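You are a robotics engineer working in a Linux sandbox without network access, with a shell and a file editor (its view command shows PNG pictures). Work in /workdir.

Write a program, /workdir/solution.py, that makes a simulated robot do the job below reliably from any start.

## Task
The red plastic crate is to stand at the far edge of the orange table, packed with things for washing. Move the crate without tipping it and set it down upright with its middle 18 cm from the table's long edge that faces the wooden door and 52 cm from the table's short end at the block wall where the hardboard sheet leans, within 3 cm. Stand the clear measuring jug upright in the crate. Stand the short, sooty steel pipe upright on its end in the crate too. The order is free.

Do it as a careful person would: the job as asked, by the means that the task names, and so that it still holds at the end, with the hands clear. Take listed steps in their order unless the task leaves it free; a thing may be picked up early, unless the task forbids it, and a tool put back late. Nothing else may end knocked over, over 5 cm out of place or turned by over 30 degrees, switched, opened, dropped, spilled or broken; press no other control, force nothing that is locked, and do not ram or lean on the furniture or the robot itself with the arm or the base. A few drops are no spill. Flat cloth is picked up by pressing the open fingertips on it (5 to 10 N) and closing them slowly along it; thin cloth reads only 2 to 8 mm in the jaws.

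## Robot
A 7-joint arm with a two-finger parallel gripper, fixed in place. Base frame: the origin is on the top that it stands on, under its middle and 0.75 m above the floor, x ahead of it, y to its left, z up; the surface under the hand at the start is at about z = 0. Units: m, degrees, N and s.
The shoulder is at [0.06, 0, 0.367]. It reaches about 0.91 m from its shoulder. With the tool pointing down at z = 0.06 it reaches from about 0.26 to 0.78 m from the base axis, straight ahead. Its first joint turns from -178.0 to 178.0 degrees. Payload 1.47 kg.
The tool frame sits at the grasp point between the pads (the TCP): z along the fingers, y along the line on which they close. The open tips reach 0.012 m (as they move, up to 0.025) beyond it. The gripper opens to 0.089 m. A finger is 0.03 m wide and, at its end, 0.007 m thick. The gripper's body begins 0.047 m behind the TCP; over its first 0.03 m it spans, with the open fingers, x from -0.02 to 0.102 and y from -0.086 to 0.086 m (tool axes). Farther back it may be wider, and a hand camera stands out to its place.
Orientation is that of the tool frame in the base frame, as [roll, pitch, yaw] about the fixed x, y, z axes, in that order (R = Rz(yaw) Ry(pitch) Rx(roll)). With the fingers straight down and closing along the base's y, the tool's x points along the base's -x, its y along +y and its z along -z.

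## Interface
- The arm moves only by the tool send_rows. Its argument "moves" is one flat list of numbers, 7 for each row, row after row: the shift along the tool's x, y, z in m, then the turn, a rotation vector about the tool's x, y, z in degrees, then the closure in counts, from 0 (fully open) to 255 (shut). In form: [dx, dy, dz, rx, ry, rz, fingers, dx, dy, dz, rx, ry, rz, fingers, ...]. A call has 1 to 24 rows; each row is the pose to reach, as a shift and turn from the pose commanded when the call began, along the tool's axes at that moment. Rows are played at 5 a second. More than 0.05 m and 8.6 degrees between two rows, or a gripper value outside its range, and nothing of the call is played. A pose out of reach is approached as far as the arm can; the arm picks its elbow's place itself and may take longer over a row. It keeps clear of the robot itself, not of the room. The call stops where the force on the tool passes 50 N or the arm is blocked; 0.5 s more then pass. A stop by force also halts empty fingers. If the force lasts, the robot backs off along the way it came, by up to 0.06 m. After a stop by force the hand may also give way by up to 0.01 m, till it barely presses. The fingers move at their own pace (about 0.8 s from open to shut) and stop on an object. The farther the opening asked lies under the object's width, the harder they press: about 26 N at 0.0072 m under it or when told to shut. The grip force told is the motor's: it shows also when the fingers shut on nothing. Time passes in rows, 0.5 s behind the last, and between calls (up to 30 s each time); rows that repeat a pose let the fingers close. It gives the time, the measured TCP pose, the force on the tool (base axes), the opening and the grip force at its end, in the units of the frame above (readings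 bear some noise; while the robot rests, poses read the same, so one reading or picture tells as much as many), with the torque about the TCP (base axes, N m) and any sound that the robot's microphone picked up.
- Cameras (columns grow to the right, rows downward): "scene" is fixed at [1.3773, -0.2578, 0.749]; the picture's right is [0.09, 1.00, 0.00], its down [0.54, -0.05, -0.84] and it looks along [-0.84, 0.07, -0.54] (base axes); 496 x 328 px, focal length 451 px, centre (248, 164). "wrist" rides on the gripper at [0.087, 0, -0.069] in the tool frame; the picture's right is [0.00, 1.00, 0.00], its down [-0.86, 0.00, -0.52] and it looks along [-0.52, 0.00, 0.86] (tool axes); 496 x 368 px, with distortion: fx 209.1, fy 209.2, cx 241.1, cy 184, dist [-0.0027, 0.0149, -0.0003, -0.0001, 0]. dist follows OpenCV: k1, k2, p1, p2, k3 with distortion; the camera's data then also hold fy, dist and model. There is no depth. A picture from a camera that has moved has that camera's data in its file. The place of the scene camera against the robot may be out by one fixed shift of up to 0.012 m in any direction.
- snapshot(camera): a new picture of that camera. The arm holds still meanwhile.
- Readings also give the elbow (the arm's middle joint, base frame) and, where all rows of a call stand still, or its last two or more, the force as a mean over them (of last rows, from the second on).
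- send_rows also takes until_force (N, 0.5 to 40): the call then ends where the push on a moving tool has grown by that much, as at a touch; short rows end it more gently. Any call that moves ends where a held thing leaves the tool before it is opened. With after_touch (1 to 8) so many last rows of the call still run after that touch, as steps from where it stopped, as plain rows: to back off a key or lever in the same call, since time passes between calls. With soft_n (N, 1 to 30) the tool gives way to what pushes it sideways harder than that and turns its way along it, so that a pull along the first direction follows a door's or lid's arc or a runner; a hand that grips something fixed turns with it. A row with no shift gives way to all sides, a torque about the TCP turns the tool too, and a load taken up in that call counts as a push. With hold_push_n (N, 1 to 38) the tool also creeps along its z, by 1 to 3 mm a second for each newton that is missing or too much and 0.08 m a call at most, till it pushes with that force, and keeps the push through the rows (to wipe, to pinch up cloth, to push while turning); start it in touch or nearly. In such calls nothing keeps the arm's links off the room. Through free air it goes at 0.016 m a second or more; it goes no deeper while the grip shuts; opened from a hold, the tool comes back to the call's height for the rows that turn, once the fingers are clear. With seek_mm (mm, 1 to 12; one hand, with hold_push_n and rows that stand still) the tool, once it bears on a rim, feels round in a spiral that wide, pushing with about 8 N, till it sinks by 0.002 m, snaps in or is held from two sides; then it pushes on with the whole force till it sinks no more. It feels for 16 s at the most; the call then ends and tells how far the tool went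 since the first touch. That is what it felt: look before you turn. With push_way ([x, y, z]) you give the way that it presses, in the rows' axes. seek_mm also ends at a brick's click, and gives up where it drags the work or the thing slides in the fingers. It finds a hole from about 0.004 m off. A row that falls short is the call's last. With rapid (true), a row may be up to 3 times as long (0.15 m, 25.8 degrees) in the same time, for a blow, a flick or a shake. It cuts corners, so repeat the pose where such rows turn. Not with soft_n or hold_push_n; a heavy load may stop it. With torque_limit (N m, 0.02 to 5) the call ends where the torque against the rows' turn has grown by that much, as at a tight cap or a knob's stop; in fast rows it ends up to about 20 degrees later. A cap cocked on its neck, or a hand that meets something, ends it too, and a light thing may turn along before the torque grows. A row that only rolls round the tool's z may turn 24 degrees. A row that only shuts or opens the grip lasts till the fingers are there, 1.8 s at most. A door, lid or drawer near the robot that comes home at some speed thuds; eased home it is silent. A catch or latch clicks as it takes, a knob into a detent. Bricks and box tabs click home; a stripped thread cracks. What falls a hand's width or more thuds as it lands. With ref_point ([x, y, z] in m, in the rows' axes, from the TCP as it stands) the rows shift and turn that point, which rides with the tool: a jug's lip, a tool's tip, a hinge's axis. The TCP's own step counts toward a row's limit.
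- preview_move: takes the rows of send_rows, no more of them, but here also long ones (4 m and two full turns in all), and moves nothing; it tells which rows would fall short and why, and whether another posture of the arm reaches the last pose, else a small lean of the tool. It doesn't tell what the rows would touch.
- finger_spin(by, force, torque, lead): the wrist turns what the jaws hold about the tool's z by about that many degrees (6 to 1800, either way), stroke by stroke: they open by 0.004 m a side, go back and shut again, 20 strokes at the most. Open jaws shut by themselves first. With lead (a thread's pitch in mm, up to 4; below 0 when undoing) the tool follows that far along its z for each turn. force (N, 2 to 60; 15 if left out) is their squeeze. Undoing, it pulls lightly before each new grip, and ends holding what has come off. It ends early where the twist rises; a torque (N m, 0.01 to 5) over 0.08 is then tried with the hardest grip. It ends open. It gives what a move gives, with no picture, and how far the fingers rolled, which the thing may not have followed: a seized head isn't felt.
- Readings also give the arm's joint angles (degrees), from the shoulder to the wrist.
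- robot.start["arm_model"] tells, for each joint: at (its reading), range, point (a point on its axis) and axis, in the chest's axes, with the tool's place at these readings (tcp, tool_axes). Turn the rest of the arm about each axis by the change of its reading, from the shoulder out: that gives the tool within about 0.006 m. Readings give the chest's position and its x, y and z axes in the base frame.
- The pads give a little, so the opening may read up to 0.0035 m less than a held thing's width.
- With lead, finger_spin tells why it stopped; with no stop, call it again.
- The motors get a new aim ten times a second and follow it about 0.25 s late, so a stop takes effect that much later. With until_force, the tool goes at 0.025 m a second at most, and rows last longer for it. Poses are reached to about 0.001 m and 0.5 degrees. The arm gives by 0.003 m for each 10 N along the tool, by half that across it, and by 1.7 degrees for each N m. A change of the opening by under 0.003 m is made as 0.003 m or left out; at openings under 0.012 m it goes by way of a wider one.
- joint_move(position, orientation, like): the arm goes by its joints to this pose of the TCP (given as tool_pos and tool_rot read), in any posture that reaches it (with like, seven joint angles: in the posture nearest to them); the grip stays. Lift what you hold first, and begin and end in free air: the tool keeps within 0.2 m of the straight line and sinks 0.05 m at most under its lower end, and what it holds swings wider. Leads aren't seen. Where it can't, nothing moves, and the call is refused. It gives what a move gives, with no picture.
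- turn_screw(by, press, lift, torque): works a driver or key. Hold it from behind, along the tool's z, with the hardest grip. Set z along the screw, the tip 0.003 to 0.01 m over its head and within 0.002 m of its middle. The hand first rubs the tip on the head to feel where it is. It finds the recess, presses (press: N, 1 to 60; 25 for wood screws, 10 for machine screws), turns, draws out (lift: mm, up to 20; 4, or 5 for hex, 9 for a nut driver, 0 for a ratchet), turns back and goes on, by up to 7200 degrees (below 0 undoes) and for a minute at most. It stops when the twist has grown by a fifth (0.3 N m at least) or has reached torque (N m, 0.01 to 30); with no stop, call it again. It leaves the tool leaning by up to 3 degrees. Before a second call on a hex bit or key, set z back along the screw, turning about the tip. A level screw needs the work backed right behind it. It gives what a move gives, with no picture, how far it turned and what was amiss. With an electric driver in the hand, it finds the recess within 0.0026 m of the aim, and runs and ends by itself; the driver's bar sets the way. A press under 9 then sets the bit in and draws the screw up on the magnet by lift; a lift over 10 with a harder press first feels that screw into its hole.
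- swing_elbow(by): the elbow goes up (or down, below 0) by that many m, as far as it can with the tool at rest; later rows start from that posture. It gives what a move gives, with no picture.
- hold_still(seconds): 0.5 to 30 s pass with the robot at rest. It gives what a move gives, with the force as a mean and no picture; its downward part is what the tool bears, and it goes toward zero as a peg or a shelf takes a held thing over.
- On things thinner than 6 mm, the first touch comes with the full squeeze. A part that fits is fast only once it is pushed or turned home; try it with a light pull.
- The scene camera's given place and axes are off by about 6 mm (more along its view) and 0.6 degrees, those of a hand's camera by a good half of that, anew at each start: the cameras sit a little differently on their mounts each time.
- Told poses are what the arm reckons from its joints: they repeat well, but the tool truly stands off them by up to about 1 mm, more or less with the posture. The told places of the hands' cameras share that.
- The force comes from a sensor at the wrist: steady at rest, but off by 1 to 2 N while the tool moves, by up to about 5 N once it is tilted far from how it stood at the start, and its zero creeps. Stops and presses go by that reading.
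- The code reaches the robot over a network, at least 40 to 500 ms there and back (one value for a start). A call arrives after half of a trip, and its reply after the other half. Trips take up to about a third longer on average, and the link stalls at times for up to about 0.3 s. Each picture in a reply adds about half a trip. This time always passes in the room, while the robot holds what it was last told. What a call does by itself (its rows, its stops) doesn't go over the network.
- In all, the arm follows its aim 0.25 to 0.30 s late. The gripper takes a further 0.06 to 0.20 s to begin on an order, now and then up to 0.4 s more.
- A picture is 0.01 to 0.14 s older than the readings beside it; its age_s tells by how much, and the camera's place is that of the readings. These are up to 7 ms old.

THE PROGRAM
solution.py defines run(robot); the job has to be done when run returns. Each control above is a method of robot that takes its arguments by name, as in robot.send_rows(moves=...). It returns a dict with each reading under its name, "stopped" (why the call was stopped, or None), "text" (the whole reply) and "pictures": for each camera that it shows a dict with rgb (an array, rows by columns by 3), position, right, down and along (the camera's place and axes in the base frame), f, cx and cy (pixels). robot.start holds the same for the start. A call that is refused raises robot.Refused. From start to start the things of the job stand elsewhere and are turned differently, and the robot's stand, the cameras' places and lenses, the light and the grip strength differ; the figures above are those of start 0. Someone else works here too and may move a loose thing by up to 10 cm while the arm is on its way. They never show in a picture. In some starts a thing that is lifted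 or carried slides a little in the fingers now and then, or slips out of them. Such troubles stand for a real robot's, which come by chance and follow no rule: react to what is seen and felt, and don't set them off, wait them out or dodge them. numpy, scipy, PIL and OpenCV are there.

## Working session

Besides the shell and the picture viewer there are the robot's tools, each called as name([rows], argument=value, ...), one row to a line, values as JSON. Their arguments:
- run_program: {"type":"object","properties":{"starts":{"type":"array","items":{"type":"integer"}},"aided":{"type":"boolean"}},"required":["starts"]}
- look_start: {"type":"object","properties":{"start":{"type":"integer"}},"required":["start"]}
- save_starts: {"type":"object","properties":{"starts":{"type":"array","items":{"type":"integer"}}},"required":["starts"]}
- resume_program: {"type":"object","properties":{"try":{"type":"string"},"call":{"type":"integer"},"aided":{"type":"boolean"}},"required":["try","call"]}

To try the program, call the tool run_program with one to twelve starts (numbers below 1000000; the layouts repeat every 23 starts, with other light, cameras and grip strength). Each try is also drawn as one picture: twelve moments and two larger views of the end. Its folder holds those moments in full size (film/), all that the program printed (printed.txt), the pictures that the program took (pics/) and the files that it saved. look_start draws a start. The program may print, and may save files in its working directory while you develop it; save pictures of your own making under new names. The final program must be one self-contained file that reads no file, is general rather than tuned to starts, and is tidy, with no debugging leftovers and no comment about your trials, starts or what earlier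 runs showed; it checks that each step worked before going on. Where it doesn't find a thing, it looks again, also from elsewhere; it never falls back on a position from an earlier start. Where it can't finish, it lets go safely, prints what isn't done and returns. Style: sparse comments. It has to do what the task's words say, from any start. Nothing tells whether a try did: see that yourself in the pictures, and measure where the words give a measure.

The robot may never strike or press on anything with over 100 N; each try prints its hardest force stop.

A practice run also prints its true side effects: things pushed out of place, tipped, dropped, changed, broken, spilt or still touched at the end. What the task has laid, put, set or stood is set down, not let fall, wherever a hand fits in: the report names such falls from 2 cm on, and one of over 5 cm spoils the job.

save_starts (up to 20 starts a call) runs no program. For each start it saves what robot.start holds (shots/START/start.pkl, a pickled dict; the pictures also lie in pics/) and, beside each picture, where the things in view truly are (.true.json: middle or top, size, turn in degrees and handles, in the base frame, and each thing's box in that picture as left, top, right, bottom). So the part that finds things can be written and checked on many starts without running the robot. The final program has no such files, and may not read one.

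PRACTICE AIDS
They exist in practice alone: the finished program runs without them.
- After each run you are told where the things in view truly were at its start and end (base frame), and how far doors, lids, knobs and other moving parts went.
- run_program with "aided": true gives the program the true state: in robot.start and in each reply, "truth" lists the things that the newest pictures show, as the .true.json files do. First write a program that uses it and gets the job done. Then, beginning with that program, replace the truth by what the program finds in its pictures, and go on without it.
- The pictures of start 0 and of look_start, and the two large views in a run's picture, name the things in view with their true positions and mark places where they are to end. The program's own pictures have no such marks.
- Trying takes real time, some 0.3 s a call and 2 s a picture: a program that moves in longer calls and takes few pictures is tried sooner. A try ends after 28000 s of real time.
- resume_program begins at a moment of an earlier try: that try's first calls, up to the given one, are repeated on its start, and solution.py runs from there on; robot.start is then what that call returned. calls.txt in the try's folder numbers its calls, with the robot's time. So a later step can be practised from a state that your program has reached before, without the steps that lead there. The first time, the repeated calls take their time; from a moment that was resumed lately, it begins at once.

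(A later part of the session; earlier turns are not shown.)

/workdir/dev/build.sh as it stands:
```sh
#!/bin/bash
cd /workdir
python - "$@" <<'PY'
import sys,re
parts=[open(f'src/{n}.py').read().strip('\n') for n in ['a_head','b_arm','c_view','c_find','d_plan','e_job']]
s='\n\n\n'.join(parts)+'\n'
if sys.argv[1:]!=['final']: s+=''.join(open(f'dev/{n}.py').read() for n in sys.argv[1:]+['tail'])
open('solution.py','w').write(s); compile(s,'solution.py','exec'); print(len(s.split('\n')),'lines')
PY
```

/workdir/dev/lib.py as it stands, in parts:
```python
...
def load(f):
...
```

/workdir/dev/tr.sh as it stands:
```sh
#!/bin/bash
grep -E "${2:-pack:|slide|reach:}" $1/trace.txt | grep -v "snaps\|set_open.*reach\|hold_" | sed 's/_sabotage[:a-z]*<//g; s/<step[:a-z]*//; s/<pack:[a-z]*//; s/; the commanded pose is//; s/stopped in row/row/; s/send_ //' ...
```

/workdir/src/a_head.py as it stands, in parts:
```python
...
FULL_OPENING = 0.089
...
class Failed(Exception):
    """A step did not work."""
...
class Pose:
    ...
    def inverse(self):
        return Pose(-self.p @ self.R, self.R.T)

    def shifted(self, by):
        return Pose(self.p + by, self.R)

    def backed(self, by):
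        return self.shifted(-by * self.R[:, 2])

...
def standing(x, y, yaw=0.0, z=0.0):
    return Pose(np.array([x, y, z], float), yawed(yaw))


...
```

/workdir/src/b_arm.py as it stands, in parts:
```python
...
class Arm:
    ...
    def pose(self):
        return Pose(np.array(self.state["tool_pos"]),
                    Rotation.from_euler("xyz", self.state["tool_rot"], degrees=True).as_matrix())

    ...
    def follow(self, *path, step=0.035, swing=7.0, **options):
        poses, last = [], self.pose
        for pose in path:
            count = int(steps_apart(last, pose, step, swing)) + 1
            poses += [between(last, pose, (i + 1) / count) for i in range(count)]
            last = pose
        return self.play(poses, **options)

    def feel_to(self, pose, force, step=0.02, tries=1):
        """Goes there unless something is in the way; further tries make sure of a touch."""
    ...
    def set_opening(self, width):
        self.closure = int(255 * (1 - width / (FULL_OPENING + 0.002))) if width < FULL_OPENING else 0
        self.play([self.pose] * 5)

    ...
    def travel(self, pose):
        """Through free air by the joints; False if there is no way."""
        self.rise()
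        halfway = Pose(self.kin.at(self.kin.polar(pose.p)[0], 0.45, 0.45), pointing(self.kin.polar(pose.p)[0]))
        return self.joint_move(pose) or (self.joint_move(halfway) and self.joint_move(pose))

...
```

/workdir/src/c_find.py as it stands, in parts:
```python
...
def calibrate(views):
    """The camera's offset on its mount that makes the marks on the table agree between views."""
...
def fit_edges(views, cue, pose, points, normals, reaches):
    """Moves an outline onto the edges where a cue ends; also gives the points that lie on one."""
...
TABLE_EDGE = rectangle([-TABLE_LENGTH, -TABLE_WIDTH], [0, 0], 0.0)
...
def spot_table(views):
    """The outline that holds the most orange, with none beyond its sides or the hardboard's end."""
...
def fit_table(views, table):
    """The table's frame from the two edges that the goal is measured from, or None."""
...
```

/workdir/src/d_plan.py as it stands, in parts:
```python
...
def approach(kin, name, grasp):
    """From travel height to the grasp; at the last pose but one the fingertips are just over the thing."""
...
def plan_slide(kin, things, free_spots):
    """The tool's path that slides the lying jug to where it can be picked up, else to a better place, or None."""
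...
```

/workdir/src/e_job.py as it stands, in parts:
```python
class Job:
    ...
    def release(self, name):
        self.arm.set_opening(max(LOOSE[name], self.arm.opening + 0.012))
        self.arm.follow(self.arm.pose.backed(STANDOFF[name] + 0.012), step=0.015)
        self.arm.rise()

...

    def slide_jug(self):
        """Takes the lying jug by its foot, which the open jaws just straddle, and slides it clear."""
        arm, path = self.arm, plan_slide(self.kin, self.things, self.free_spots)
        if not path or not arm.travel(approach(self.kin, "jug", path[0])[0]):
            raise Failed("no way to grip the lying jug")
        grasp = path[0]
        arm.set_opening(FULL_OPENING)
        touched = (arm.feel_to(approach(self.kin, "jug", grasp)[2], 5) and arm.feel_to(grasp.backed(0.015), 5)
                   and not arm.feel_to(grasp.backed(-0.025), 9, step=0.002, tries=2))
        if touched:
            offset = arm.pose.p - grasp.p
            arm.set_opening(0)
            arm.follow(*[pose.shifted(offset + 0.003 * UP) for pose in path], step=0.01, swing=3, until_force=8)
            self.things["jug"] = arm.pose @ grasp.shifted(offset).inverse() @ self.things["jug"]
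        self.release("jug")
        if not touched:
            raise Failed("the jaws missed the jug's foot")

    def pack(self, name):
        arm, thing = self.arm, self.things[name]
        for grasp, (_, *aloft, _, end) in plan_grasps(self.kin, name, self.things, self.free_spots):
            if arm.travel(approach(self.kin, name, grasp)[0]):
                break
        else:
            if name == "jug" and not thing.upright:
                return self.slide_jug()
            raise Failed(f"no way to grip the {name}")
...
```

```bash
cd /workdir; for d in runs/028* runs/029*; do echo $d; dev/tr.sh $d "slide|pack:jug|set_down:jug|reach:jug|\|jug" 200 | sed -n 2,40p; done
```

```text
runs/028_start256
40 joint travel<slide_jug t218 [0.2111, -0.6854, 0.2899] F[-0.1, -0.6, 0.5] o0.0885
41 set_opening<slide_jug t220 [0.2103, -0.6843, 0.2903] F[0.0, -0.1, 0.0] o0.0885
42 feel_to<slide_jug t226 [0.218, -0.7189, 0.1677] F[0.0, 0.2, 0.2] o0.0885
43 feel_to<slide_jug t229 [0.2208, -0.7384, 0.0949] F[-0.1, -0.1, 0.1] o0.0885
44 feel_to<slide_jug t232 [0.2214, -0.7456, 0.0874] F[-0.1, -0.1, 1.2] o0.0893 STOP row 10: the force on the tool changed by as much as was ask |jug ([0.274, -0.782, 0.048], -101.0, 86, -0.049)
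45 feel_to<slide_jug t234 [0.2221, -0.7489, 0.0872] F[-0.3, 0.4, 1.3] o0.0893 STOP row 6: the force on the tool changed by as much as was aske |jug ([0.275, -0.786, 0.048], -101.0, 86, -0.049)
46 set_opening<slide_jug t236 [0.2226, -0.7504, 0.0936] F[-1.0, 2.3, 7.6] o0.0829 |jug ([0.276, -0.79, 0.048], -101.0, 86, -0.049)
47 slide_jug t238 [0.2109, -0.7433, 0.1002] F[-1.1, 1.8, 5.4] o0.0759 STOP row 5: the force on the tool changed by as much as was aske |jug ([0.266, -0.785, 0.048], -101.0, 86, -0.049)
48 set_opening<release:jug<slide_jug t240 [0.2114, -0.7436, 0.1001] F[-0.2, -0.1, 0.0] o0.0865 |jug ([0.266, -0.786, 0.048], -101.0, 86, -0.049)
49 release:jug<slide_jug t242 [0.2088, -0.7222, 0.1601] F[-0.2, -0.2, -0.2] o0.0865
50 rise<release:jug<slide_jug t244 [0.2078, -0.7219, 0.29] F[-0.3, 0.1, 0.0] o0.0865
67 joint travel<slide_jug t273 [0.2026, -0.6863, 0.2896] F[-0.6, -0.5, -0.3] o0.0865
68 set_opening<slide_jug t275 [0.2031, -0.6863, 0.29] F[0.0, -0.1, 0.0] o0.0865
69 feel_to<slide_jug t281 [0.2109, -0.7271, 0.1679] F[0.1, -0.3, 0.0] o0.0865
70 feel_to<slide_jug t284 [0.2131, -0.7475, 0.0953] F[-0.4, 0.0, 0.2] o0.0865
71 feel_to<slide_jug t287 [0.2145, -0.7544, 0.0878] F[-0.4, 0.6, 1.7] o0.0885 STOP row 10: the force on the tool changed by as much as was ask |jug ([0.268, -0.791, 0.048], -101.0, 86, -0.049)
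72 feel_to<slide_jug t289 [0.2154, -0.7581, 0.0874] F[-0.3, 0.6, 2.3] o0.0885 STOP row 7: the force on the tool changed by as much as was aske |jug ([0.269, -0.795, 0.048], -101.0, 86, -0.049)
73 set_opening<slide_jug t291 [0.2155, -0.7595, 0.094] F[-1.0, 2.6, 8.5] o0.082 |jug ([0.27, -0.8, 0.048], -101.0, 86, -0.049)
74 slide_jug t293 [0.1976, -0.7396, 0.1004] F[-0.3, -0.2, 4.1] o0.0756 STOP row 6: the force on the tool changed by as much as was aske |jug ([0.255, -0.781, 0.048], -100.0, 86, -0.049)
75 set_opening<release:jug<slide_jug t295 [0.198, -0.7385, 0.0972] F[0.1, 0.0, 0.1] o0.0857
76 release:jug<slide_jug t297 [0.1949, -0.7193, 0.1616] F[0.0, -0.2, 0.3] o0.0857
77 rise<release:jug<slide_jug t298 [0.1952, -0.7196, 0.2892] F[0.1, -0.2, 0.1] o0.0857
94 joint travel<slide_jug t328 [0.1917, -0.6886, 0.2901] F[-0.3, 0.1, 0.1] o0.0857
95 set_opening<slide_jug t330 [0.192, -0.6884, 0.29] F[-0.2, -0.1, 0.3] o0.0885
96 feel_to<slide_jug t335 [0.1979, -0.7244, 0.1684] F[-0.1, 0.0, 0.4] o0.0885
97 feel_to<slide_jug t339 [0.2017, -0.7443, 0.0953] F[0.1, -0.4, 0.4] o0.0885
98 feel_to<slide_jug t341 [0.203, -0.7508, 0.0877] F[-0.3, -0.1, 1.4] o0.0888 STOP row 10: the force on the tool changed by as much as was ask |jug ([0.256, -0.786, 0.048], -100.0, 86, -0.049)
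99 feel_to<slide_jug t343 [0.2032, -0.7522, 0.0873] F[-0.6, 0.5, 2.2] o0.0893 STOP row 7: the force on the tool changed by as much as was aske |jug ([0.256, -0.788, 0.048], -101.0, 86, -0.049)
100 set_opening<slide_jug t345 [0.203, -0.7545, 0.0952] F[-1.0, 0.1, 9.8] o0.0812 |jug ([0.257, -0.794, 0.048], -101.0, 86, -0.049)
101 slide_jug t350 [0.1413, -0.7152, 0.1003] F[-0.2, 1.9, 6.3] o0.0756 STOP row 12: the force on the tool changed by as much as was ask |jug ([0.204, -0.744, 0.048], -88.0, 86, -0.049)
102 set_opening<release:jug<slide_jug t352 [0.1412, -0.7153, 0.1005] F[-0.1, -0.1, 0.2] o0.0857
103 release:jug<slide_jug t354 [0.1334, -0.6958, 0.1603] F[-0.3, -0.1, 0.3] o0.0857
104 rise<release:jug<slide_jug t355 [0.1337, -0.6953, 0.2908] F[0.2, 0.0, 0.7] o0.0857
159 joint travel<slide_jug t457 [0.1361, -0.697, 0.2897] F[0.1, -0.2, -0.4] o0.0448
160 set_opening<slide_jug t459 [0.1359, -0.697, 0.2896] F[0.0, 0.0, 0.0] o0.0888
161 feel_to<slide_jug t465 [0.1364, -0.6981, 0.1683] F[0.1, 0.1, 0.2] o0.0888
162 feel_to<slide_jug t468 [0.1426, -0.7179, 0.0954] F[-0.1, -0.2, 0.0] o0.0888
163 feel_to<slide_jug t471 [0.1445, -0.7242, 0.0871] F[-0.1, 0.2, 1.5] o0.0893 STOP row 10: the force on the tool changed by as much as was ask |jug ([0.205, -0.748, 0.048], -88.0, 86, -0.049)
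164 feel_to<slide_jug t473 [0.1451, -0.7275, 0.087] F[-0.2, 0.0, 1.4] o0.0893 STOP row 6: the force on the tool changed by as much as was aske |jug ([0.206, -0.751, 0.048], -88.0, 86, -0.049)
runs/029_start221
50 move_crate<_run_code t253 [0.6177, -0.0401, 0.1302] F[-0.7, 0.1, -6.4] o0.0101 |crate ([0.761, -0.044, 0.087], 90.0, 1, 0.0) |jug ([0.817, -0.096, 0.061], -86.0, 87, -0.035)
51 move_crate<_run_code t254 [0.6173, -0.0413, 0.133] F[0.0, -0.8, -8.7] o0.0117 |crate ([0.76, -0.044, 0.088], 90.0, 1, 0.0) |jug ([0.816, -0.096, 0.062], -87.0, 87, -0.034)
52 move_crate<_run_code t255 [0.6173, -0.0403, 0.1343] F[0.1, -1.0, -9.1] o0.0133 |crate ([0.76, -0.043, 0.089], 90.0, 1, 0.0) |jug ([0.816, -0.096, 0.063], -87.0, 88, -0.033)
53 move_crate<_run_code t256 [0.6175, -0.04, 0.1375] F[-0.3, -0.1, -8.9] o0.0148 |crate ([0.76, -0.043, 0.09], 89.0, 2, 0.0) |jug ([0.816, -0.096, 0.063], -87.0, 88, -0.032)
54 move_crate<_run_code t257 [0.6175, -0.0405, 0.1388] F[-0.4, 0.1, -10.0] o0.0168 |crate ([0.76, -0.044, 0.091], 90.0, 2, 0.0) |jug ([0.815, -0.096, 0.064], -87.0, 88, -0.031)
55 move_crate<_run_code t258 [0.6178, -0.0408, 0.1428] F[-0.1, -0.2, -10.9] o0.0207 |crate ([0.76, -0.043, 0.092], 90.0, 3, 0.0) |jug ([0.815, -0.095, 0.065], -87.0, 89, -0.029)
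57 move_crate<_run_code t265 [0.6308, -0.0517, 0.1433] F[-0.6, -0.8, -9.6] o0.0207 |crate ([0.773, -0.058, 0.092], 88.0, 3, 0.0) |jug ([0.827, -0.112, 0.065], -89.0, 89, -0.029)
59 move_crate<_run_code t271 [0.6331, -0.0521, 0.1295] F[1.2, -0.6, -1.4] o0.0179 STOP row 13: the force on the tool changed by as much as was ask |crate ([0.778, -0.059, 0.085], 88.0, 0, 0.0) |jug ([
60 move_crate<_run_code t272 [0.6333, -0.0519, 0.1301] F[0.0, 0.0, 5.3] o0.0101 |crate ([0.776, -0.059, 0.085], 88.0, 0, 0.0) |jug ([0.831, -0.113, 0.06], -88.0, 86, -0.037)
78 joint travel<slide_jug t307 [0.7579, -0.0686, 0.2894] F[-0.4, -0.3, 0.8] o0.0437
79 set_opening<slide_jug t309 [0.7579, -0.0686, 0.2895] F[-0.4, -0.3, 0.6] o0.0889
80 feel_to<slide_jug t314 [0.7635, -0.0684, 0.1798] F[-0.8, -0.5, 0.1] o0.0889
81 feel_to<slide_jug t318 [0.7711, -0.0872, 0.1076] F[-0.1, -0.3, 0.5] o0.0889
82 feel_to<slide_jug t320 [0.7724, -0.09, 0.0995] F[0.0, -0.8, 1.3] o0.0889 STOP row 9: the force on the tool changed by as much as was aske |crate ([0.777, -0.059, 0.085], 88.0, 0, 0.0) |jug ([0.832,
83 feel_to<slide_jug t321 [0.7732, -0.0902, 0.0994] F[0.3, -0.4, 1.8] o0.0893 STOP row 4: the force on the tool changed by as much as was aske |crate ([0.777, -0.06, 0.085], 88.0, 0, 0.0)
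84 set_opening<slide_jug t323 [0.7723, -0.0899, 0.0998] F[-1.2, -0.3, 3.3] o0.0889 |jug ([0.831, -0.113, 0.06], -88.0, 86, -0.037)
85 slide_jug t326 [0.7607, -0.1273, 0.1053] F[-0.9, 0.3, 1.8] o0.0831 STOP row 11: the force on the tool changed by as much as was ask |crate ([0.78, -0.06, 0.085], 89.0, 0, 0.0) |jug ([0.826, -0.13, 
86 set_opening<release:jug<slide_jug t328 [0.7605, -0.1275, 0.1048] F[-0.4, -0.4, 0.3] o0.0889 |jug ([0.826, -0.131, 0.06], -68.0, 86, -0.037)
87 release:jug<slide_jug t330 [0.7481, -0.113, 0.1688] F[-0.3, -0.5, 0.0] o0.0889
88 rise<release:jug<slide_jug t331 [0.7475, -0.1141, 0.2886] F[-0.4, -0.7, -0.3] o0.0889
103 joint travel<slide_jug t359 [0.7477, -0.1097, 0.2899] F[-0.4, -0.7, 0.1] o0.0889
104 set_opening<slide_jug t360 [0.7477, -0.1096, 0.2897] F[-0.2, -0.6, 0.2] o0.0889
105 feel_to<slide_jug t365 [0.748, -0.1101, 0.1798] F[-0.4, -0.6, 0.4] o0.0889
106 feel_to<slide_jug t369 [0.7611, -0.1249, 0.1076] F[-0.4, -0.8, 0.4] o0.0889
107 feel_to<slide_jug t371 [0.7631, -0.1274, 0.0994] F[-0.1, -1.2, 0.8] o0.0889 STOP row 9: the force on the tool changed by as much as was aske |crate ([0.781, -0.06, 0.085], 89.0, 0, 0.0)
108 feel_to<slide_jug t373 [0.7629, -0.1272, 0.0992] F[-1.1, -0.7, 1.6] o0.0893 STOP row 5: the force on the tool changed by as much as was aske |jug ([0.826, -0.13, 0.06], -68.0, 86, -0.037)
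109 set_opening<slide_jug t375 [0.7626, -0.1271, 0.0995] F[0.7, 0.1, 2.8] o0.0889 |jug ([0.825, -0.13, 0.06], -68.0, 86, -0.037)
110 slide_jug t378 [0.7581, -0.134, 0.1048] F[-0.6, 0.4, 1.7] o0.0839 STOP row 12: the force on the tool changed by as much as was ask |jug ([0.819, -0.114, 0.06], -46.0, 86, -0.037)
111 set_opening<release:jug<slide_jug t380 [0.758, -0.1345, 0.1046] F[-0.5, -0.5, -0.3] o0.0889 |jug ([0.819, -0.115, 0.06], -46.0, 86, -0.037)
112 release:jug<slide_jug t381 [0.7418, -0.1262, 0.1692] F[-0.4, -0.7, 0.0] o0.0889
113 rise<release:jug<slide_jug t383 [0.7416, -0.1263, 0.2899] F[-0.4, -0.5, -0.2] o0.0889
128 joint travel<slide_jug t412 [0.74, -0.1242, 0.2903] F[-0.4, -0.6, -0.4] o0.0889
129 set_opening<slide_jug t414 [0.7399, -0.1241, 0.2902] F[-0.5, -0.6, -0.4] o0.0889
130 feel_to<slide_jug t419 [0.739, -0.1241, 0.1799] F[-0.5, -0.5, -0.3] o0.0889
131 feel_to<slide_jug t422 [0.758, -0.1337, 0.1072] F[-0.4, -0.7, -0.1] o0.0889
132 feel_to<slide_jug t424 [0.7599, -0.135, 0.1] F[-1.1, -0.6, 1.1] o0.0893 STOP row 8: the force on the tool changed by as much as was aske |crate ([0.783, -0.06, 0.085], 89.0, 0, 0.0)
133 feel_to<slide_jug t426 [0.7609, -0.135, 0.0997] F[-1.7, -0.2, 2.5] o0.0893 STOP row 5: the force on the tool changed by as much as was aske
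134 set_opening<slide_jug t428 [0.7604, -0.1351, 0.1] F[-1.0, -0.6, 2.4] o0.0889
135 slide_jug t433 [0.7864, -0.1615, 0.1075] F[-1.2, -1.3, 6.1] o0.0819 |jug ([0.801, -0.1, 0.06], 13.0, 86, -0.037)
```

```bash
cd /workdir; python - <<'E'
s=open('src/e_job.py').read()
old=s[s.index('    def slide_jug'):s.index('    def pack(')]
new='''    def slide_jug(self):
        """Presses the open jaws astride the lying jug's foot and slides it clear."""
        arm, path = self.arm, plan_slide(self.kin, self.things, self.free_spots)
        if not path or not arm.travel(approach(self.kin, "jug", path[0])[0]):
            raise Failed("no way to grip the lying jug")
        grasp = path[0]
        arm.set_opening(FULL_OPENING)
        touched = (arm.feel_to(approach(self.kin, "jug", grasp)[2], 5) and arm.feel_to(grasp.backed(0.015), 5)
                   and not arm.feel_to(grasp.backed(-0.02), 4, step=0.002, tries=2))
        if touched:
            start = arm.pose
            arm.follow(*[pose.shifted(start.p - grasp.p) for pose in [grasp] * 6 + path], step=0.005, swing=2,
                       hold_push_n=6, push_way=(-start.R[2]).tolist())
            self.things["jug"] = arm.pose @ start.inverse() @ self.things["jug"]
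        self.release("jug")
        if not touched:
            raise Failed("the jaws missed the jug's foot")

'''
open('src/e_job.py','w').write(s.replace(old,new))
E
dev/build.sh resume; cat dev/table_bench.py; cat > /tmp/s.py <<'E'
exec(open('dev/lib.py').read())
for f in ['runs/028_start256','runs/029_start221','runs/026_start245','runs/027_start256','runs/024_start244','runs/021_start221']:
    L,T=load(f+'/log.pkl'); V=[d['v'] for d in L[1:12]]
    rough=spot_table(V[:6]); e=calibrate(V)
    for v in V: v.pose=v.told@e
    tb=fit_table(V,rough); g=tb@standing(-0.52,-0.18,90)
    pts,nr=TABLE_EDGE; used=nr.sum(1)>0
    _,found=fit_edges(V,'table',tb,pts[used],nr[used],(0.018,))
    P=pts[used][found]; N=nr[used][found]
    print(f,'err',(e.p*1000).round(1),Rotation.from_matrix(e.R).as_rotvec(degrees=True).round(2),'goal',g.p[:2],round(g.yaw,1),'true',(T@standing(0.33,-0.04)).p[:2] if T else None,'side x',P[N[:,1]>0,0].round(2),'end y',P[N[:,0]>0,1].round(2))
E
timeout 300 python /tmp/s.py
```

```text
1265 lines
exec(open('dev/raw.py').read())
def cases():
    for f in sorted(glob.glob(sys.argv[1])):
        L,T=calibrated(f); V=[]
        for d in L[1:]:
            if not('survey' in d['tag'] or 'look_round' in d['tag']) or len(V)>=int(sys.argv[2]): break
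            V.append(d['v'])
        if T: yield f[5:-8],V,T@standing(0.85,0.14)
for tag,V,T in cases():
    r=Pose(T.p+[0.012,-0.01,0],yawed(T.yaw+1)); P,N=TABLE_EDGE; used=N.sum(1)>0
    t,found=fit_edges(V,'table',r,P[used],N[used],(0.06,0.03,0.018)); a,b=N[used][found].sum(0)[:2]
    g=lambda t:T.local(t([-0.52,-0.18,0]))[:2]+[0.52,0.18]
    xs=P[used][found&(N[used][:,1]>0)][:,0]
    used2=N[:,0]>=0; t2,f2=fit_edges(V,'table',r,P[used2],N[used2],(0.06,0.03,0.018))
    print(tag,'L%d'%(int(tag.split('start')[1])%23),int(a),int(b),xs.min().round(2) if len(xs) else 0,xs.max().round(2) if len(xs) else 0,(1000*g(t)).round(),'| both',int((N[used2][f2][:,1]<0).sum()),(1000*g(t2)).round())
runs/028_start256 err [ 0.6  4.  -5. ] [ 0.16  0.07 -0.02] goal [ 0.507 -0.593] 42.4 true [ 0.509 -0.566] side x [-1.09 -1.08 -1.07 -1.06 -1.05 -1.04 -1.03 -1.02 -1.01 -1.   -0.99 -0.98 -0.97 -0.96 -0.95 -0.94 -0.93 -0.92 -0.91 -0.9  -0.83 -0.82 -0.81 -0.8  -0.79 -0.78 -0.77 -0.76 -0.71 -0.59 -0.55 -0.54 -0.5
 -0.49 -0.45 -0.44] end y [-0.79 -0.78 -0.77 -0.76 -0.75 -0.74 -0.73 -0.72 -0.71 -0.7  -0.69 -0.68 -0.67 -0.66 -0.65 -0.64 -0.63 -0.62 -0.61 -0.6 ]
runs/029_start221 err [-3.3 -0.7 -0.9] [-0.09 -0.15 -0.6 ] goal [ 0.775 -0.057] 87.9 true [ 0.76 -0.04] side x [-1.06 -1.05 -1.04 -1.03 -1.02 -1.01 -1.   -0.99 -0.98 -0.97 -0.96 -0.95 -0.94 -0.93 -0.92 -0.91 -0.9  -0.89 -0.88 -0.87 -0.86 -0.85 -0.84 -0.83 -0.82 -0.81 -0.8  -0.79 -0.78 -0.77 -0.76 -0.75 -0.74
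 -0.7  -0.69 -0.59 -0.58 -0.54 -0.53 -0.49 -0.48 -0.44 -0.43] end y [-0.8  -0.79 -0.78 -0.77 -0.76 -0.75 -0.74 -0.73 -0.72 -0.71 -0.7  -0.69 -0.68 -0.67 -0.66 -0.65 -0.64 -0.63 -0.62 -0.61 -0.6 ]
runs/026_start245 err [ 1.2  3.8 -1.7] [ 0.02 -0.17  0.16] goal [ 0.757 -0.043] 90.0 true [ 0.76 -0.04] side x [-1.07 -1.06 -1.05 -1.04 -1.03 -1.02 -1.01 -1.   -0.99 -0.98 -0.97 -0.96 -0.95 -0.94 -0.93 -0.92 -0.91 -0.9  -0.89 -0.88 -0.87 -0.86 -0.85 -0.84 -0.83 -0.82 -0.81 -0.8  -0.79 -0.78 -0.77 -0.76 -0.75
 -0.74 -0.73 -0.72 -0.71 -0.7  -0.69 -0.28 -0.23] end y [-0.82 -0.81 -0.8  -0.79 -0.78 -0.77 -0.76 -0.75 -0.74 -0.73 -0.72 -0.71 -0.7  -0.69 -0.68 -0.67 -0.66 -0.65 -0.64 -0.49 -0.48 -0.47]
runs/027_start256 err [ 2.   6.3 -4.5] [ 0.38  0.01 -0.03] goal [ 0.504 -0.568] 44.7 true [ 0.509 -0.566] side x [-1.09 -1.08 -1.07 -1.06 -1.05 -1.04 -1.03 -1.02 -1.01 -1.   -0.99 -0.97 -0.63 -0.62 -0.61 -0.6  -0.59 -0.58 -0.57 -0.56 -0.55 -0.54 -0.53 -0.52 -0.51 -0.5  -0.49 -0.48 -0.47 -0.46 -0.45 -0.44 -0.43
 -0.42 -0.41 -0.4  -0.39 -0.38 -0.37 -0.36 -0.35 -0.34 -0.33 -0.32 -0.31 -0.3  -0.29 -0.28] end y [-0.82 -0.81 -0.8  -0.79 -0.78 -0.77 -0.76 -0.75 -0.74 -0.73 -0.72 -0.71 -0.7  -0.69 -0.68 -0.67 -0.66 -0.65 -0.64 -0.63 -0.49 -0.48 -0.47 -0.44]
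runs/024_start244 err [-3.7  4.2  2.9] [ 0.17 -0.16  0.02] goal [ 0.756 -0.044] 89.6 true [ 0.76 -0.04] side x [-1.06 -1.05 -1.04 -1.03 -1.02 -1.01 -1.   -0.99 -0.98 -0.97 -0.96 -0.95 -0.94 -0.93 -0.92 -0.91 -0.9  -0.89 -0.88 -0.87 -0.86 -0.49 -0.48 -0.47 -0.46 -0.45 -0.44 -0.43 -0.42 -0.41 -0.4  -0.39 -0.38
 -0.37 -0.36 -0.35 -0.34 -0.33 -0.32 -0.31 -0.3  -0.29 -0.28] end y [-0.82 -0.81 -0.8  -0.79 -0.78 -0.77 -0.76 -0.75 -0.74 -0.73 -0.72 -0.71 -0.7  -0.69 -0.68 -0.67 -0.66 -0.65 -0.64 -0.63 -0.48 -0.47]
runs/021_start221 err [-4.8 -0.2 -1.8] [-0.08 -0.01 -0.54] goal [ 0.756 -0.042] 89.9 true [ 0.76 -0.04] side x [-1.06 -1.05 -1.04 -1.03 -1.02 -1.01 -1.   -0.99 -0.98 -0.97 -0.96 -0.95 -0.94 -0.93 -0.92 -0.91 -0.9  -0.89 -0.88 -0.87 -0.86 -0.85 -0.84 -0.83 -0.82 -0.81 -0.8  -0.79 -0.78 -0.77 -0.76 -0.75 -0.74
 -0.73 -0.72 -0.71 -0.7  -0.69 -0.68 -0.67 -0.34 -0.29 -0.28 -0.23] end y [-0.82 -0.81 -0.8  -0.79 -0.78 -0.77 -0.76 -0.75 -0.74 -0.73 -0.72 -0.71 -0.7  -0.69 -0.68 -0.67 -0.66 -0.65 -0.64 -0.48 -0.47 -0.44]
```

resume_program(try="027_start256", call=73, aided=true)

```text
start 256: the program ran to its end; ended at 753 s after 302 calls; force stops 0; side effects: none; picture: runs/030_start256/film.png
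truly, at the start (base frame, m): plastic crate middle [0.32, -0.379, 0.085], turned 45.0 degrees; bare back strip top [0.304, -0.304, 0.0], turned -45.0 degrees; measuring jug middle [0.209, -0.752, 0.073], turned -53.0 degrees; crate top [0.32, -0.379, 0.012], turned 45.0 degrees; steel pipe mould middle [-0.005, -0.276, 0.058], turned -120.0 degrees; starch lump middle [0.002, -0.661, 0.004], turned 105.0 degrees
truly, at the end (base frame, m): plastic crate middle [0.508, -0.596, 0.085], turned 42.0 degrees; bare back strip top [0.304, -0.304, 0.0], turned -45.0 degrees; measuring jug middle [0.563, -0.529, 0.085], turned 1.0 degrees; crate top [0.508, -0.596, 0.012], turned 42.0 degrees; steel pipe mould middle [0.393, -0.6, 0.07], turned -65.0 degrees
Setback: the crate slipped
Setback: the jug did not get into the crate
Setback: the jug did not get into the crate
Setback: the jug did not get into the crate
Setback: the jug did not come up
```

```bash
cd /workdir; for d in runs/030*; do echo $d; dev/tr.sh $d "slide|pack:jug|set_down:jug|reach:jug|\|jug" 200 | sed -n 2,30p; done
```

```text
runs/030_start256
40 joint travel<slide_jug t219 [0.2103, -0.6849, 0.2902] F[-0.8, -0.2, 0.3] o0.0885
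41 set_opening<slide_jug t221 [0.21, -0.6845, 0.2901] F[-0.2, -0.1, 0.0] o0.0885
42 feel_to<slide_jug t226 [0.2185, -0.7179, 0.168] F[-0.1, -0.1, 0.0] o0.0885
43 feel_to<slide_jug t230 [0.2198, -0.7381, 0.0951] F[-0.1, -0.2, -0.1] o0.0885
44 feel_to<slide_jug t232 [0.2203, -0.7406, 0.0875] F[-0.7, -0.6, 1.2] o0.0888 STOP row 8: the force on the tool changed by as much as was aske |jug ([0.273, -0.778, 0.048], -102.0, 86, -0.049)
45 feel_to<slide_jug t234 [0.2214, -0.7409, 0.0874] F[0.3, -0.7, 1.0] o0.0888 STOP row 4: the force on the tool changed by as much as was aske |jug ([0.274, -0.779, 0.048], -102.0, 86, -0.049)
46 slide_jug t239 [0.1565, -0.7032, 0.0859] F[1.4, -0.9, 6.0] o0.0893 |jug ([0.22, -0.733, 0.048], -95.0, 86, -0.049)
47 slide_jug t244 [0.0867, -0.6826, 0.0856] F[1.5, -1.3, 5.2] o0.0893 |jug ([0.156, -0.661, 0.048], -55.0, 86, -0.049)
48 slide_jug t246 [0.0828, -0.6821, 0.0858] F[1.8, -0.5, 6.4] o0.0893 |jug ([0.149, -0.654, 0.048], -49.0, 86, -0.049)
49 set_opening<release:jug<slide_jug t247 [0.0827, -0.682, 0.0858] F[1.9, -0.5, 6.5] o0.0893
50 release:jug<slide_jug t249 [0.0633, -0.6738, 0.1454] F[0.0, -0.1, 0.2] o0.0885 |jug ([0.147, -0.651, 0.048], -50.0, 86, -0.049)
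51 rise<release:jug<slide_jug t251 [0.0637, -0.6737, 0.2907] F[0.0, 0.0, 0.2] o0.0885
145 joint travel t424 [0.1986, -0.552, 0.2899] F[0.0, 0.5, 0.7] o0.0437
147 feel_to<reach:jug t431 [0.1983, -0.5518, 0.1616] F[-0.3, 0.1, 0.1] o0.0336
148 feel_to<reach:jug t433 [0.2075, -0.5775, 0.1407] F[-0.1, 0.2, 0.1] o0.0336
149 feel_to<reach:jug t436 [0.2209, -0.6161, 0.1039] F[-0.4, 0.3, 0.1] o0.0336
151 set_opening t441 [0.221, -0.6174, 0.1061] F[0.6, -0.5, 2.9] o0.0059 |jug ([0.146, -0.651, 0.048], -49.0, 86, -0.049)
152 pack:jug<_run_code t442 [0.2201, -0.6154, 0.1323] F[-0.2, 0.2, -1.5] o0.0053 |jug ([0.154, -0.645, 0.061], -46.0, 77, -0.042)
154 pack:jug<_run_code t446 [0.2211, -0.616, 0.3156] F[-0.4, 0.2, -0.1] o0.0 STOP row 7: the held thing left the tool heard: thud |crate ([0.508, -0.596, 0.085], 42.0, 0, 0.0) |jug ([0.171, -0.652, 0.
155 set_opening<release:jug t448 [0.2213, -0.6162, 0.3154] F[-0.1, 0.2, 0.0] o0.0328 |jug ([0.17, -0.652, 0.048], -45.0, 86, -0.049)
156 release:jug t450 [0.2054, -0.5667, 0.3581] F[-0.2, 0.1, 0.2] o0.0328
171 joint travel t479 [0.1754, -0.5048, 0.29] F[0.0, 0.1, 0.0] o0.0328
173 feel_to<reach:jug t488 [0.1745, -0.5042, 0.116] F[0.0, 0.1, 0.1] o0.0328
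174 feel_to<reach:jug t490 [0.1785, -0.5215, 0.086] F[0.0, 0.1, 0.2] o0.0328
175 feel_to<reach:jug t493 [0.1839, -0.5467, 0.0364] F[-0.1, 0.1, 0.3] o0.0328 |jug ([0.17, -0.655, 0.048], -45.0, 86, -0.049)
177 set_opening t497 [0.1845, -0.5486, 0.0399] F[0.3, -0.7, 4.0] o0.0045 |jug ([0.173, -0.655, 0.05], -43.0, 88, -0.047)
178 pack:jug<_run_code t498 [0.1829, -0.5446, 0.0632] F[0.0, 0.1, -1.5] o0.0039 |jug ([0.171, -0.652, 0.067], -43.0, 86, -0.035)
180 pack:jug<_run_code t502 [0.1828, -0.5458, 0.1664] F[0.1, 0.4, -0.1] o0.0 STOP row 5: the held thing left the tool  |jug ([0.159, -0.671, 0.055], -45.0, 86, -0.013)
181 set_opening<release:jug t504 [0.1831, -0.5453, 0.1662] F[-0.1, 0.2, 0.3] o0.0328 |jug ([0.182, -0.691, 0.048], -44.0, 86, -0.049)
```

```bash
cd /workdir; ls; wc -l src/*; cat dev/build.sh
```

```text
dev
fallback_v1.py
pics
runs
shots
solution.py
src
src_aided_backup
src_v1_backup
start0
  127 src/a_head.py
  150 src/b_arm.py
  304 src/c_find.py
   93 src/c_view.py
  254 src/d_plan.py
  277 src/e_job.py
 1205 total
#!/bin/bash
cd /workdir
python - "$@" <<'PY'
import sys,re
parts=[open(f'src/{n}.py').read().strip('\n') for n in ['a_head','b_arm','c_view','c_find','d_plan','e_job']]
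s='\n\n\n'.join(parts)+'\n'
if sys.argv[1:]!=['final']: s+=''.join(open(f'dev/{n}.py').read() for n in sys.argv[1:]+['tail'])
open('solution.py','w').write(s); compile(s,'solution.py','exec'); print(len(s.split('\n')),'lines')
PY
```

```bash
cd /workdir; cat src/a_head.py src/b_arm.py
```

```text
"""Moves the red crate to its place on the orange table and stands the pipe and the jug in it."""
from dataclasses import dataclass
from itertools import combinations, islice, product

import cv2
import numpy as np
from scipy.ndimage import map_coordinates
from scipy.optimize import least_squares
from scipy.spatial.transform import Rotation

FROM_LONG_EDGE, FROM_SHORT_END = 0.18, 0.52
TABLE_LENGTH, TABLE_WIDTH = 1.40, 0.84

CRATE_HALF = np.array([0.20, 0.15])
CRATE_INNER = np.array([0.181, 0.131])
CRATE_HEIGHT, CRATE_FLOOR = 0.17, 0.012
PIPE_RADIUS, PIPE_HEIGHT = 0.0205, 0.116
JUG_FOOT, JUG_RIM, JUG_HEIGHT = 0.047, 0.060, 0.145
RADII = {"pipe": (PIPE_RADIUS, PIPE_RADIUS), "jug": (JUG_FOOT, JUG_RIM)}
HEIGHT = {"crate": CRATE_HEIGHT, "pipe": PIPE_HEIGHT, "jug": JUG_HEIGHT}

FULL_OPENING = 0.089
TRAVEL_HEIGHT = 0.29
VIEWPOINTS = (0, 0), (20, 45), (20, -45)
UP = np.array([0.0, 0.0, 1.0])


class Failed(Exception):
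    """A step did not work."""


def turn(axis, degrees):
    return Rotation.from_rotvec(np.asarray(axis, float) * degrees, degrees=True).as_matrix()


def yawed(degrees):
    c, s = np.cos(np.radians(degrees)), np.sin(np.radians(degrees))
    return np.array([[c, -s, 0], [s, c, 0], [0, 0, 1]])


def heading(degrees):
    return yawed(degrees)[:, 0]


def bearing(v):
    return np.degrees(np.arctan2(v[1], v[0]))


def wrap(degrees, period=360):
    return (degrees + period / 2) % period - period / 2


def pointing(yaw, tilt=0.0):
    """Tool axes: camera side toward yaw, fingers down and swung that way by tilt."""
    return yawed(yaw) @ turn([0, -1, 0], tilt) @ np.diag([1.0, -1.0, -1.0])


def grid(*axes):
    return np.array(list(product(*axes)), float)


def ring(radius, z, count=24):
    a = np.arange(count) * 2 * np.pi / count
    return np.stack([radius * np.cos(a), radius * np.sin(a), np.full(count, z)], 1)


@dataclass
class Pose:
    p: np.ndarray
    R: np.ndarray

    def __call__(self, points):
        return np.asarray(points) @ self.R.T + self.p

    def __matmul__(self, other):
        return Pose(self(other.p), self.R @ other.R)

    def local(self, points):
        return (np.asarray(points) - self.p) @ self.R

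    def inverse(self):
        return Pose(-self.p @ self.R, self.R.T)

    def shifted(self, by):
        return Pose(self.p + by, self.R)

    def backed(self, by):
        return self.shifted(-by * self.R[:, 2])

    @property
    def yaw(self):
        return bearing(self.R[:, 0])

    @property
    def upright(self):
        return self.R[2, 2] > 0.9


def standing(x, y, yaw=0.0, z=0.0):
    return Pose(np.array([x, y, z], float), yawed(yaw))


def lying(name, x, y, yaw, z):
    """On its side at height z, with its middle over x, y and its mouth toward yaw."""
    foot, mouth = RADII[name]
    R = yawed(yaw) @ turn([0, 1, 0], np.degrees(np.arctan2(HEIGHT[name], mouth - foot)))
    return Pose([x, y, z + (foot + mouth) / 2] - R[:, 2] * HEIGHT[name] / 2, R)


def middle(name, pose):
    return pose(HEIGHT[name] / 2 * UP)


def between(a, b, share):
    swing = Rotation.from_matrix(b.R @ a.R.T).as_rotvec()
    return Pose(a.p + share * (b.p - a.p), Rotation.from_rotvec(share * swing).as_matrix() @ a.R)


def steps_apart(a, b, step, swing):
    angle = np.degrees(Rotation.from_matrix(a.R.T @ b.R).magnitude())
    return max(np.linalg.norm(b.p - a.p) / step, angle / swing)


def distance(a, b):
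    return float(np.linalg.norm((a.p - b.p)[:2]))


class Kinematics:
    def __init__(self, start):
        model, chest = start["arm_model"], np.array(start["chest position"])
        self.zero = np.radians(model["at"])
        self.points = np.array(model["point"]) + chest
        self.axes = np.array(model["axis"]) / np.linalg.norm(model["axis"], axis=1)[:, None]
        self.tool = Pose(np.array(model["tcp"]) + chest, np.array(model["tool_axes"]).T)
        self.pivot = self.points[0] * [1, 1, 0]
        low, high = np.array(model["range"]).T
        # Keeps off the joint stops, a stretched or folded elbow and the post behind the arm.
        self.low = np.radians(np.maximum(low + 4, [-150, -48, -60, 32, -120, -80, -166]))
        self.high = np.radians(np.minimum(high - 4, [150, 100, 60, 180, 120, 150, 166]))

    def polar(self, p):
        return bearing(p - self.pivot), float(np.linalg.norm((p - self.pivot)[:2]))

    def at(self, azimuth, radius, z):
        return self.pivot + radius * heading(azimuth) + z * UP

    def forward(self, q):
        R, t = np.tile(np.eye(3), (len(q), 1, 1)), np.zeros((len(q), 3))
        points, axes = [], []
        for point, axis, angle in zip(self.points, self.axes, (q - self.zero).T):
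            points.append(R @ point + t)
            axes.append(R @ axis)
            R = R @ Rotation.from_rotvec(angle[:, None] * axis).as_matrix()
            t = points[-1] - R @ point
        return R @ self.tool.p + t, R @ self.tool.R, np.stack(points, 1), np.stack(axes, 1)

    def solve(self, poses):
        """Elbow-up joint angles in degrees for each pose, NaN where there are none."""
        p, R = np.array([x.p for x in poses]), np.array([x.R for x in poses])
        q = np.tile(np.radians([0.0, 0, 0, 100, 0, 70, 0]), (len(p), 1))
        q[:, 0] = np.arctan2(p[:, 1] - self.pivot[1], p[:, 0] - self.pivot[0])
        D = self.forward(q)[1].transpose(0, 2, 1) @ R
        q[:, 6] = np.arctan2(D[:, 1, 0] - D[:, 0, 1], D[:, 0, 0] + D[:, 1, 1])
        result, active = np.full_like(q, np.nan), np.arange(len(p))
        for _ in range(30):
            q = np.clip(q, self.low, self.high)
            t, Q, points, axes = self.forward(q)
            swing = Rotation.from_matrix(R[active] @ Q.transpose(0, 2, 1)).as_rotvec()
            error = np.hstack([p[active] - t, 0.3 * swing, -0.1 * q[:, 2:3]])
            done = np.abs(error).max(1) < 5e-4
            result[active[done]] = np.degrees(q[done])
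            if done.all():
                break
            J = np.concatenate([np.cross(axes, t[:, None] - points), 0.3 * axes, np.zeros((len(q), 7, 1))], 2)
            J[:, 2, 6] = 0.1
            step = np.linalg.solve(J @ J.transpose(0, 2, 1) + 2e-4 * np.eye(7), J @ error[..., None])[..., 0]
            q = (q + step / np.maximum(1, np.abs(step).max(1, keepdims=True) / 0.5))[~done]
            active = active[~done]
        return result

    def followed(self, paths):
        """For equally long paths: how many poses of each the arm can pass in a row."""
        q = self.solve([pose for path in paths for pose in path]).reshape(len(paths), -1, 7)
        jumps = np.abs(np.diff(q, axis=1, prepend=q[:, :1])).max(2)
        return np.cumprod(jumps < 75, axis=1).sum(1)

    def passable(self, paths):
        return [path for path, count in zip(paths, self.followed(paths) if paths else []) if count == len(path)]


class Arm:
    def __init__(self, robot):
        self.robot, self.kin = robot, Kinematics(robot.start)
        self.state, self.closure = robot.start, 0

    @property
    def pose(self):
        return Pose(np.array(self.state["tool_pos"]),
                    Rotation.from_euler("xyz", self.state["tool_rot"], degrees=True).as_matrix())

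    @property
    def opening(self):
        return self.state["opening"]

    def play(self, poses, **options):
        """Plays poses as rows, going on past one that is just out of reach; False if the arm did not get through."""
        origin = self.pose
        while poses:
            batch, rows = poses[:24], []
            for pose in batch:
                step = origin.inverse() @ pose
                rows += [*step.p, *Rotation.from_matrix(step.R).as_rotvec(degrees=True), self.closure]
            self.state = self.robot.send_rows(moves=[float(x) for x in rows], **options)
            if self.state["stopped"]:
                return False
            origin, played = batch[-1], len(batch)
            if "out of reach" in self.state["text"]:
                gaps = [steps_apart(self.pose, pose, 0.01, 1.5) for pose in batch]
                if min(gaps) > 1:
                    return False
                origin, played = self.pose, np.argmin(gaps) + 1
            poses = poses[played:]
        return True

    def follow(self, *path, step=0.035, swing=7.0, **options):
        poses, last = [], self.pose
        for pose in path:
            count = int(steps_apart(last, pose, step, swing)) + 1
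            poses += [between(last, pose, (i + 1) / count) for i in range(count)]
            last = pose
        return self.play(poses, **options)

    def feel_to(self, pose, force, step=0.02, tries=1):
        """Goes there unless something is in the way; further tries make sure of a touch."""
        for _ in range(tries):
            start = self.pose
            self.follow(pose, step=step, until_force=force)
            if "force" not in (self.state["stopped"] or "") or np.linalg.norm(self.pose.p - start.p) < 0.004:
                break
        return np.linalg.norm(self.pose.p - pose.p) < 0.004

    def set_opening(self, width):
        self.closure = int(255 * (1 - width / (FULL_OPENING + 0.002))) if width < FULL_OPENING else 0
        self.play([self.pose] * 5)

    def force(self):
        self.state = self.robot.hold_still(seconds=1.5)
        return np.array(self.state["contact_force"])

    def rise(self):
        """Up to travel height, leaning toward the middle of the reach if need be."""
        pose = self.pose
        if pose.p[2] < TRAVEL_HEIGHT - 0.015:
            azimuth, radius = self.kin.polar(pose.p)
            inward = np.sign(0.45 - radius) * heading(azimuth)
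            ends = [pose.shifted((TRAVEL_HEIGHT - pose.p[2]) * UP + by * inward) for by in (0, 0.03, 0.06, 0.1)]
            self.follow(ends[int(np.argmax(np.isfinite(self.kin.solve(ends)[:, 0])))])

    def travel(self, pose):
        """Through free air by the joints; False if there is no way."""
        self.rise()
        halfway = Pose(self.kin.at(self.kin.polar(pose.p)[0], 0.45, 0.45), pointing(self.kin.polar(pose.p)[0]))
        return self.joint_move(pose) or (self.joint_move(halfway) and self.joint_move(pose))

    def joint_move(self, pose):
        joints = self.kin.solve([pose])[0]
        if np.isnan(joints[0]):
            return False
        try:
            self.state = self.robot.joint_move(
                position=pose.p.tolist(), like=joints.tolist(),
                orientation=Rotation.from_matrix(pose.R).as_euler("xyz", degrees=True).tolist())
        except self.robot.Refused:
            return False
        return not self.state["stopped"]
```

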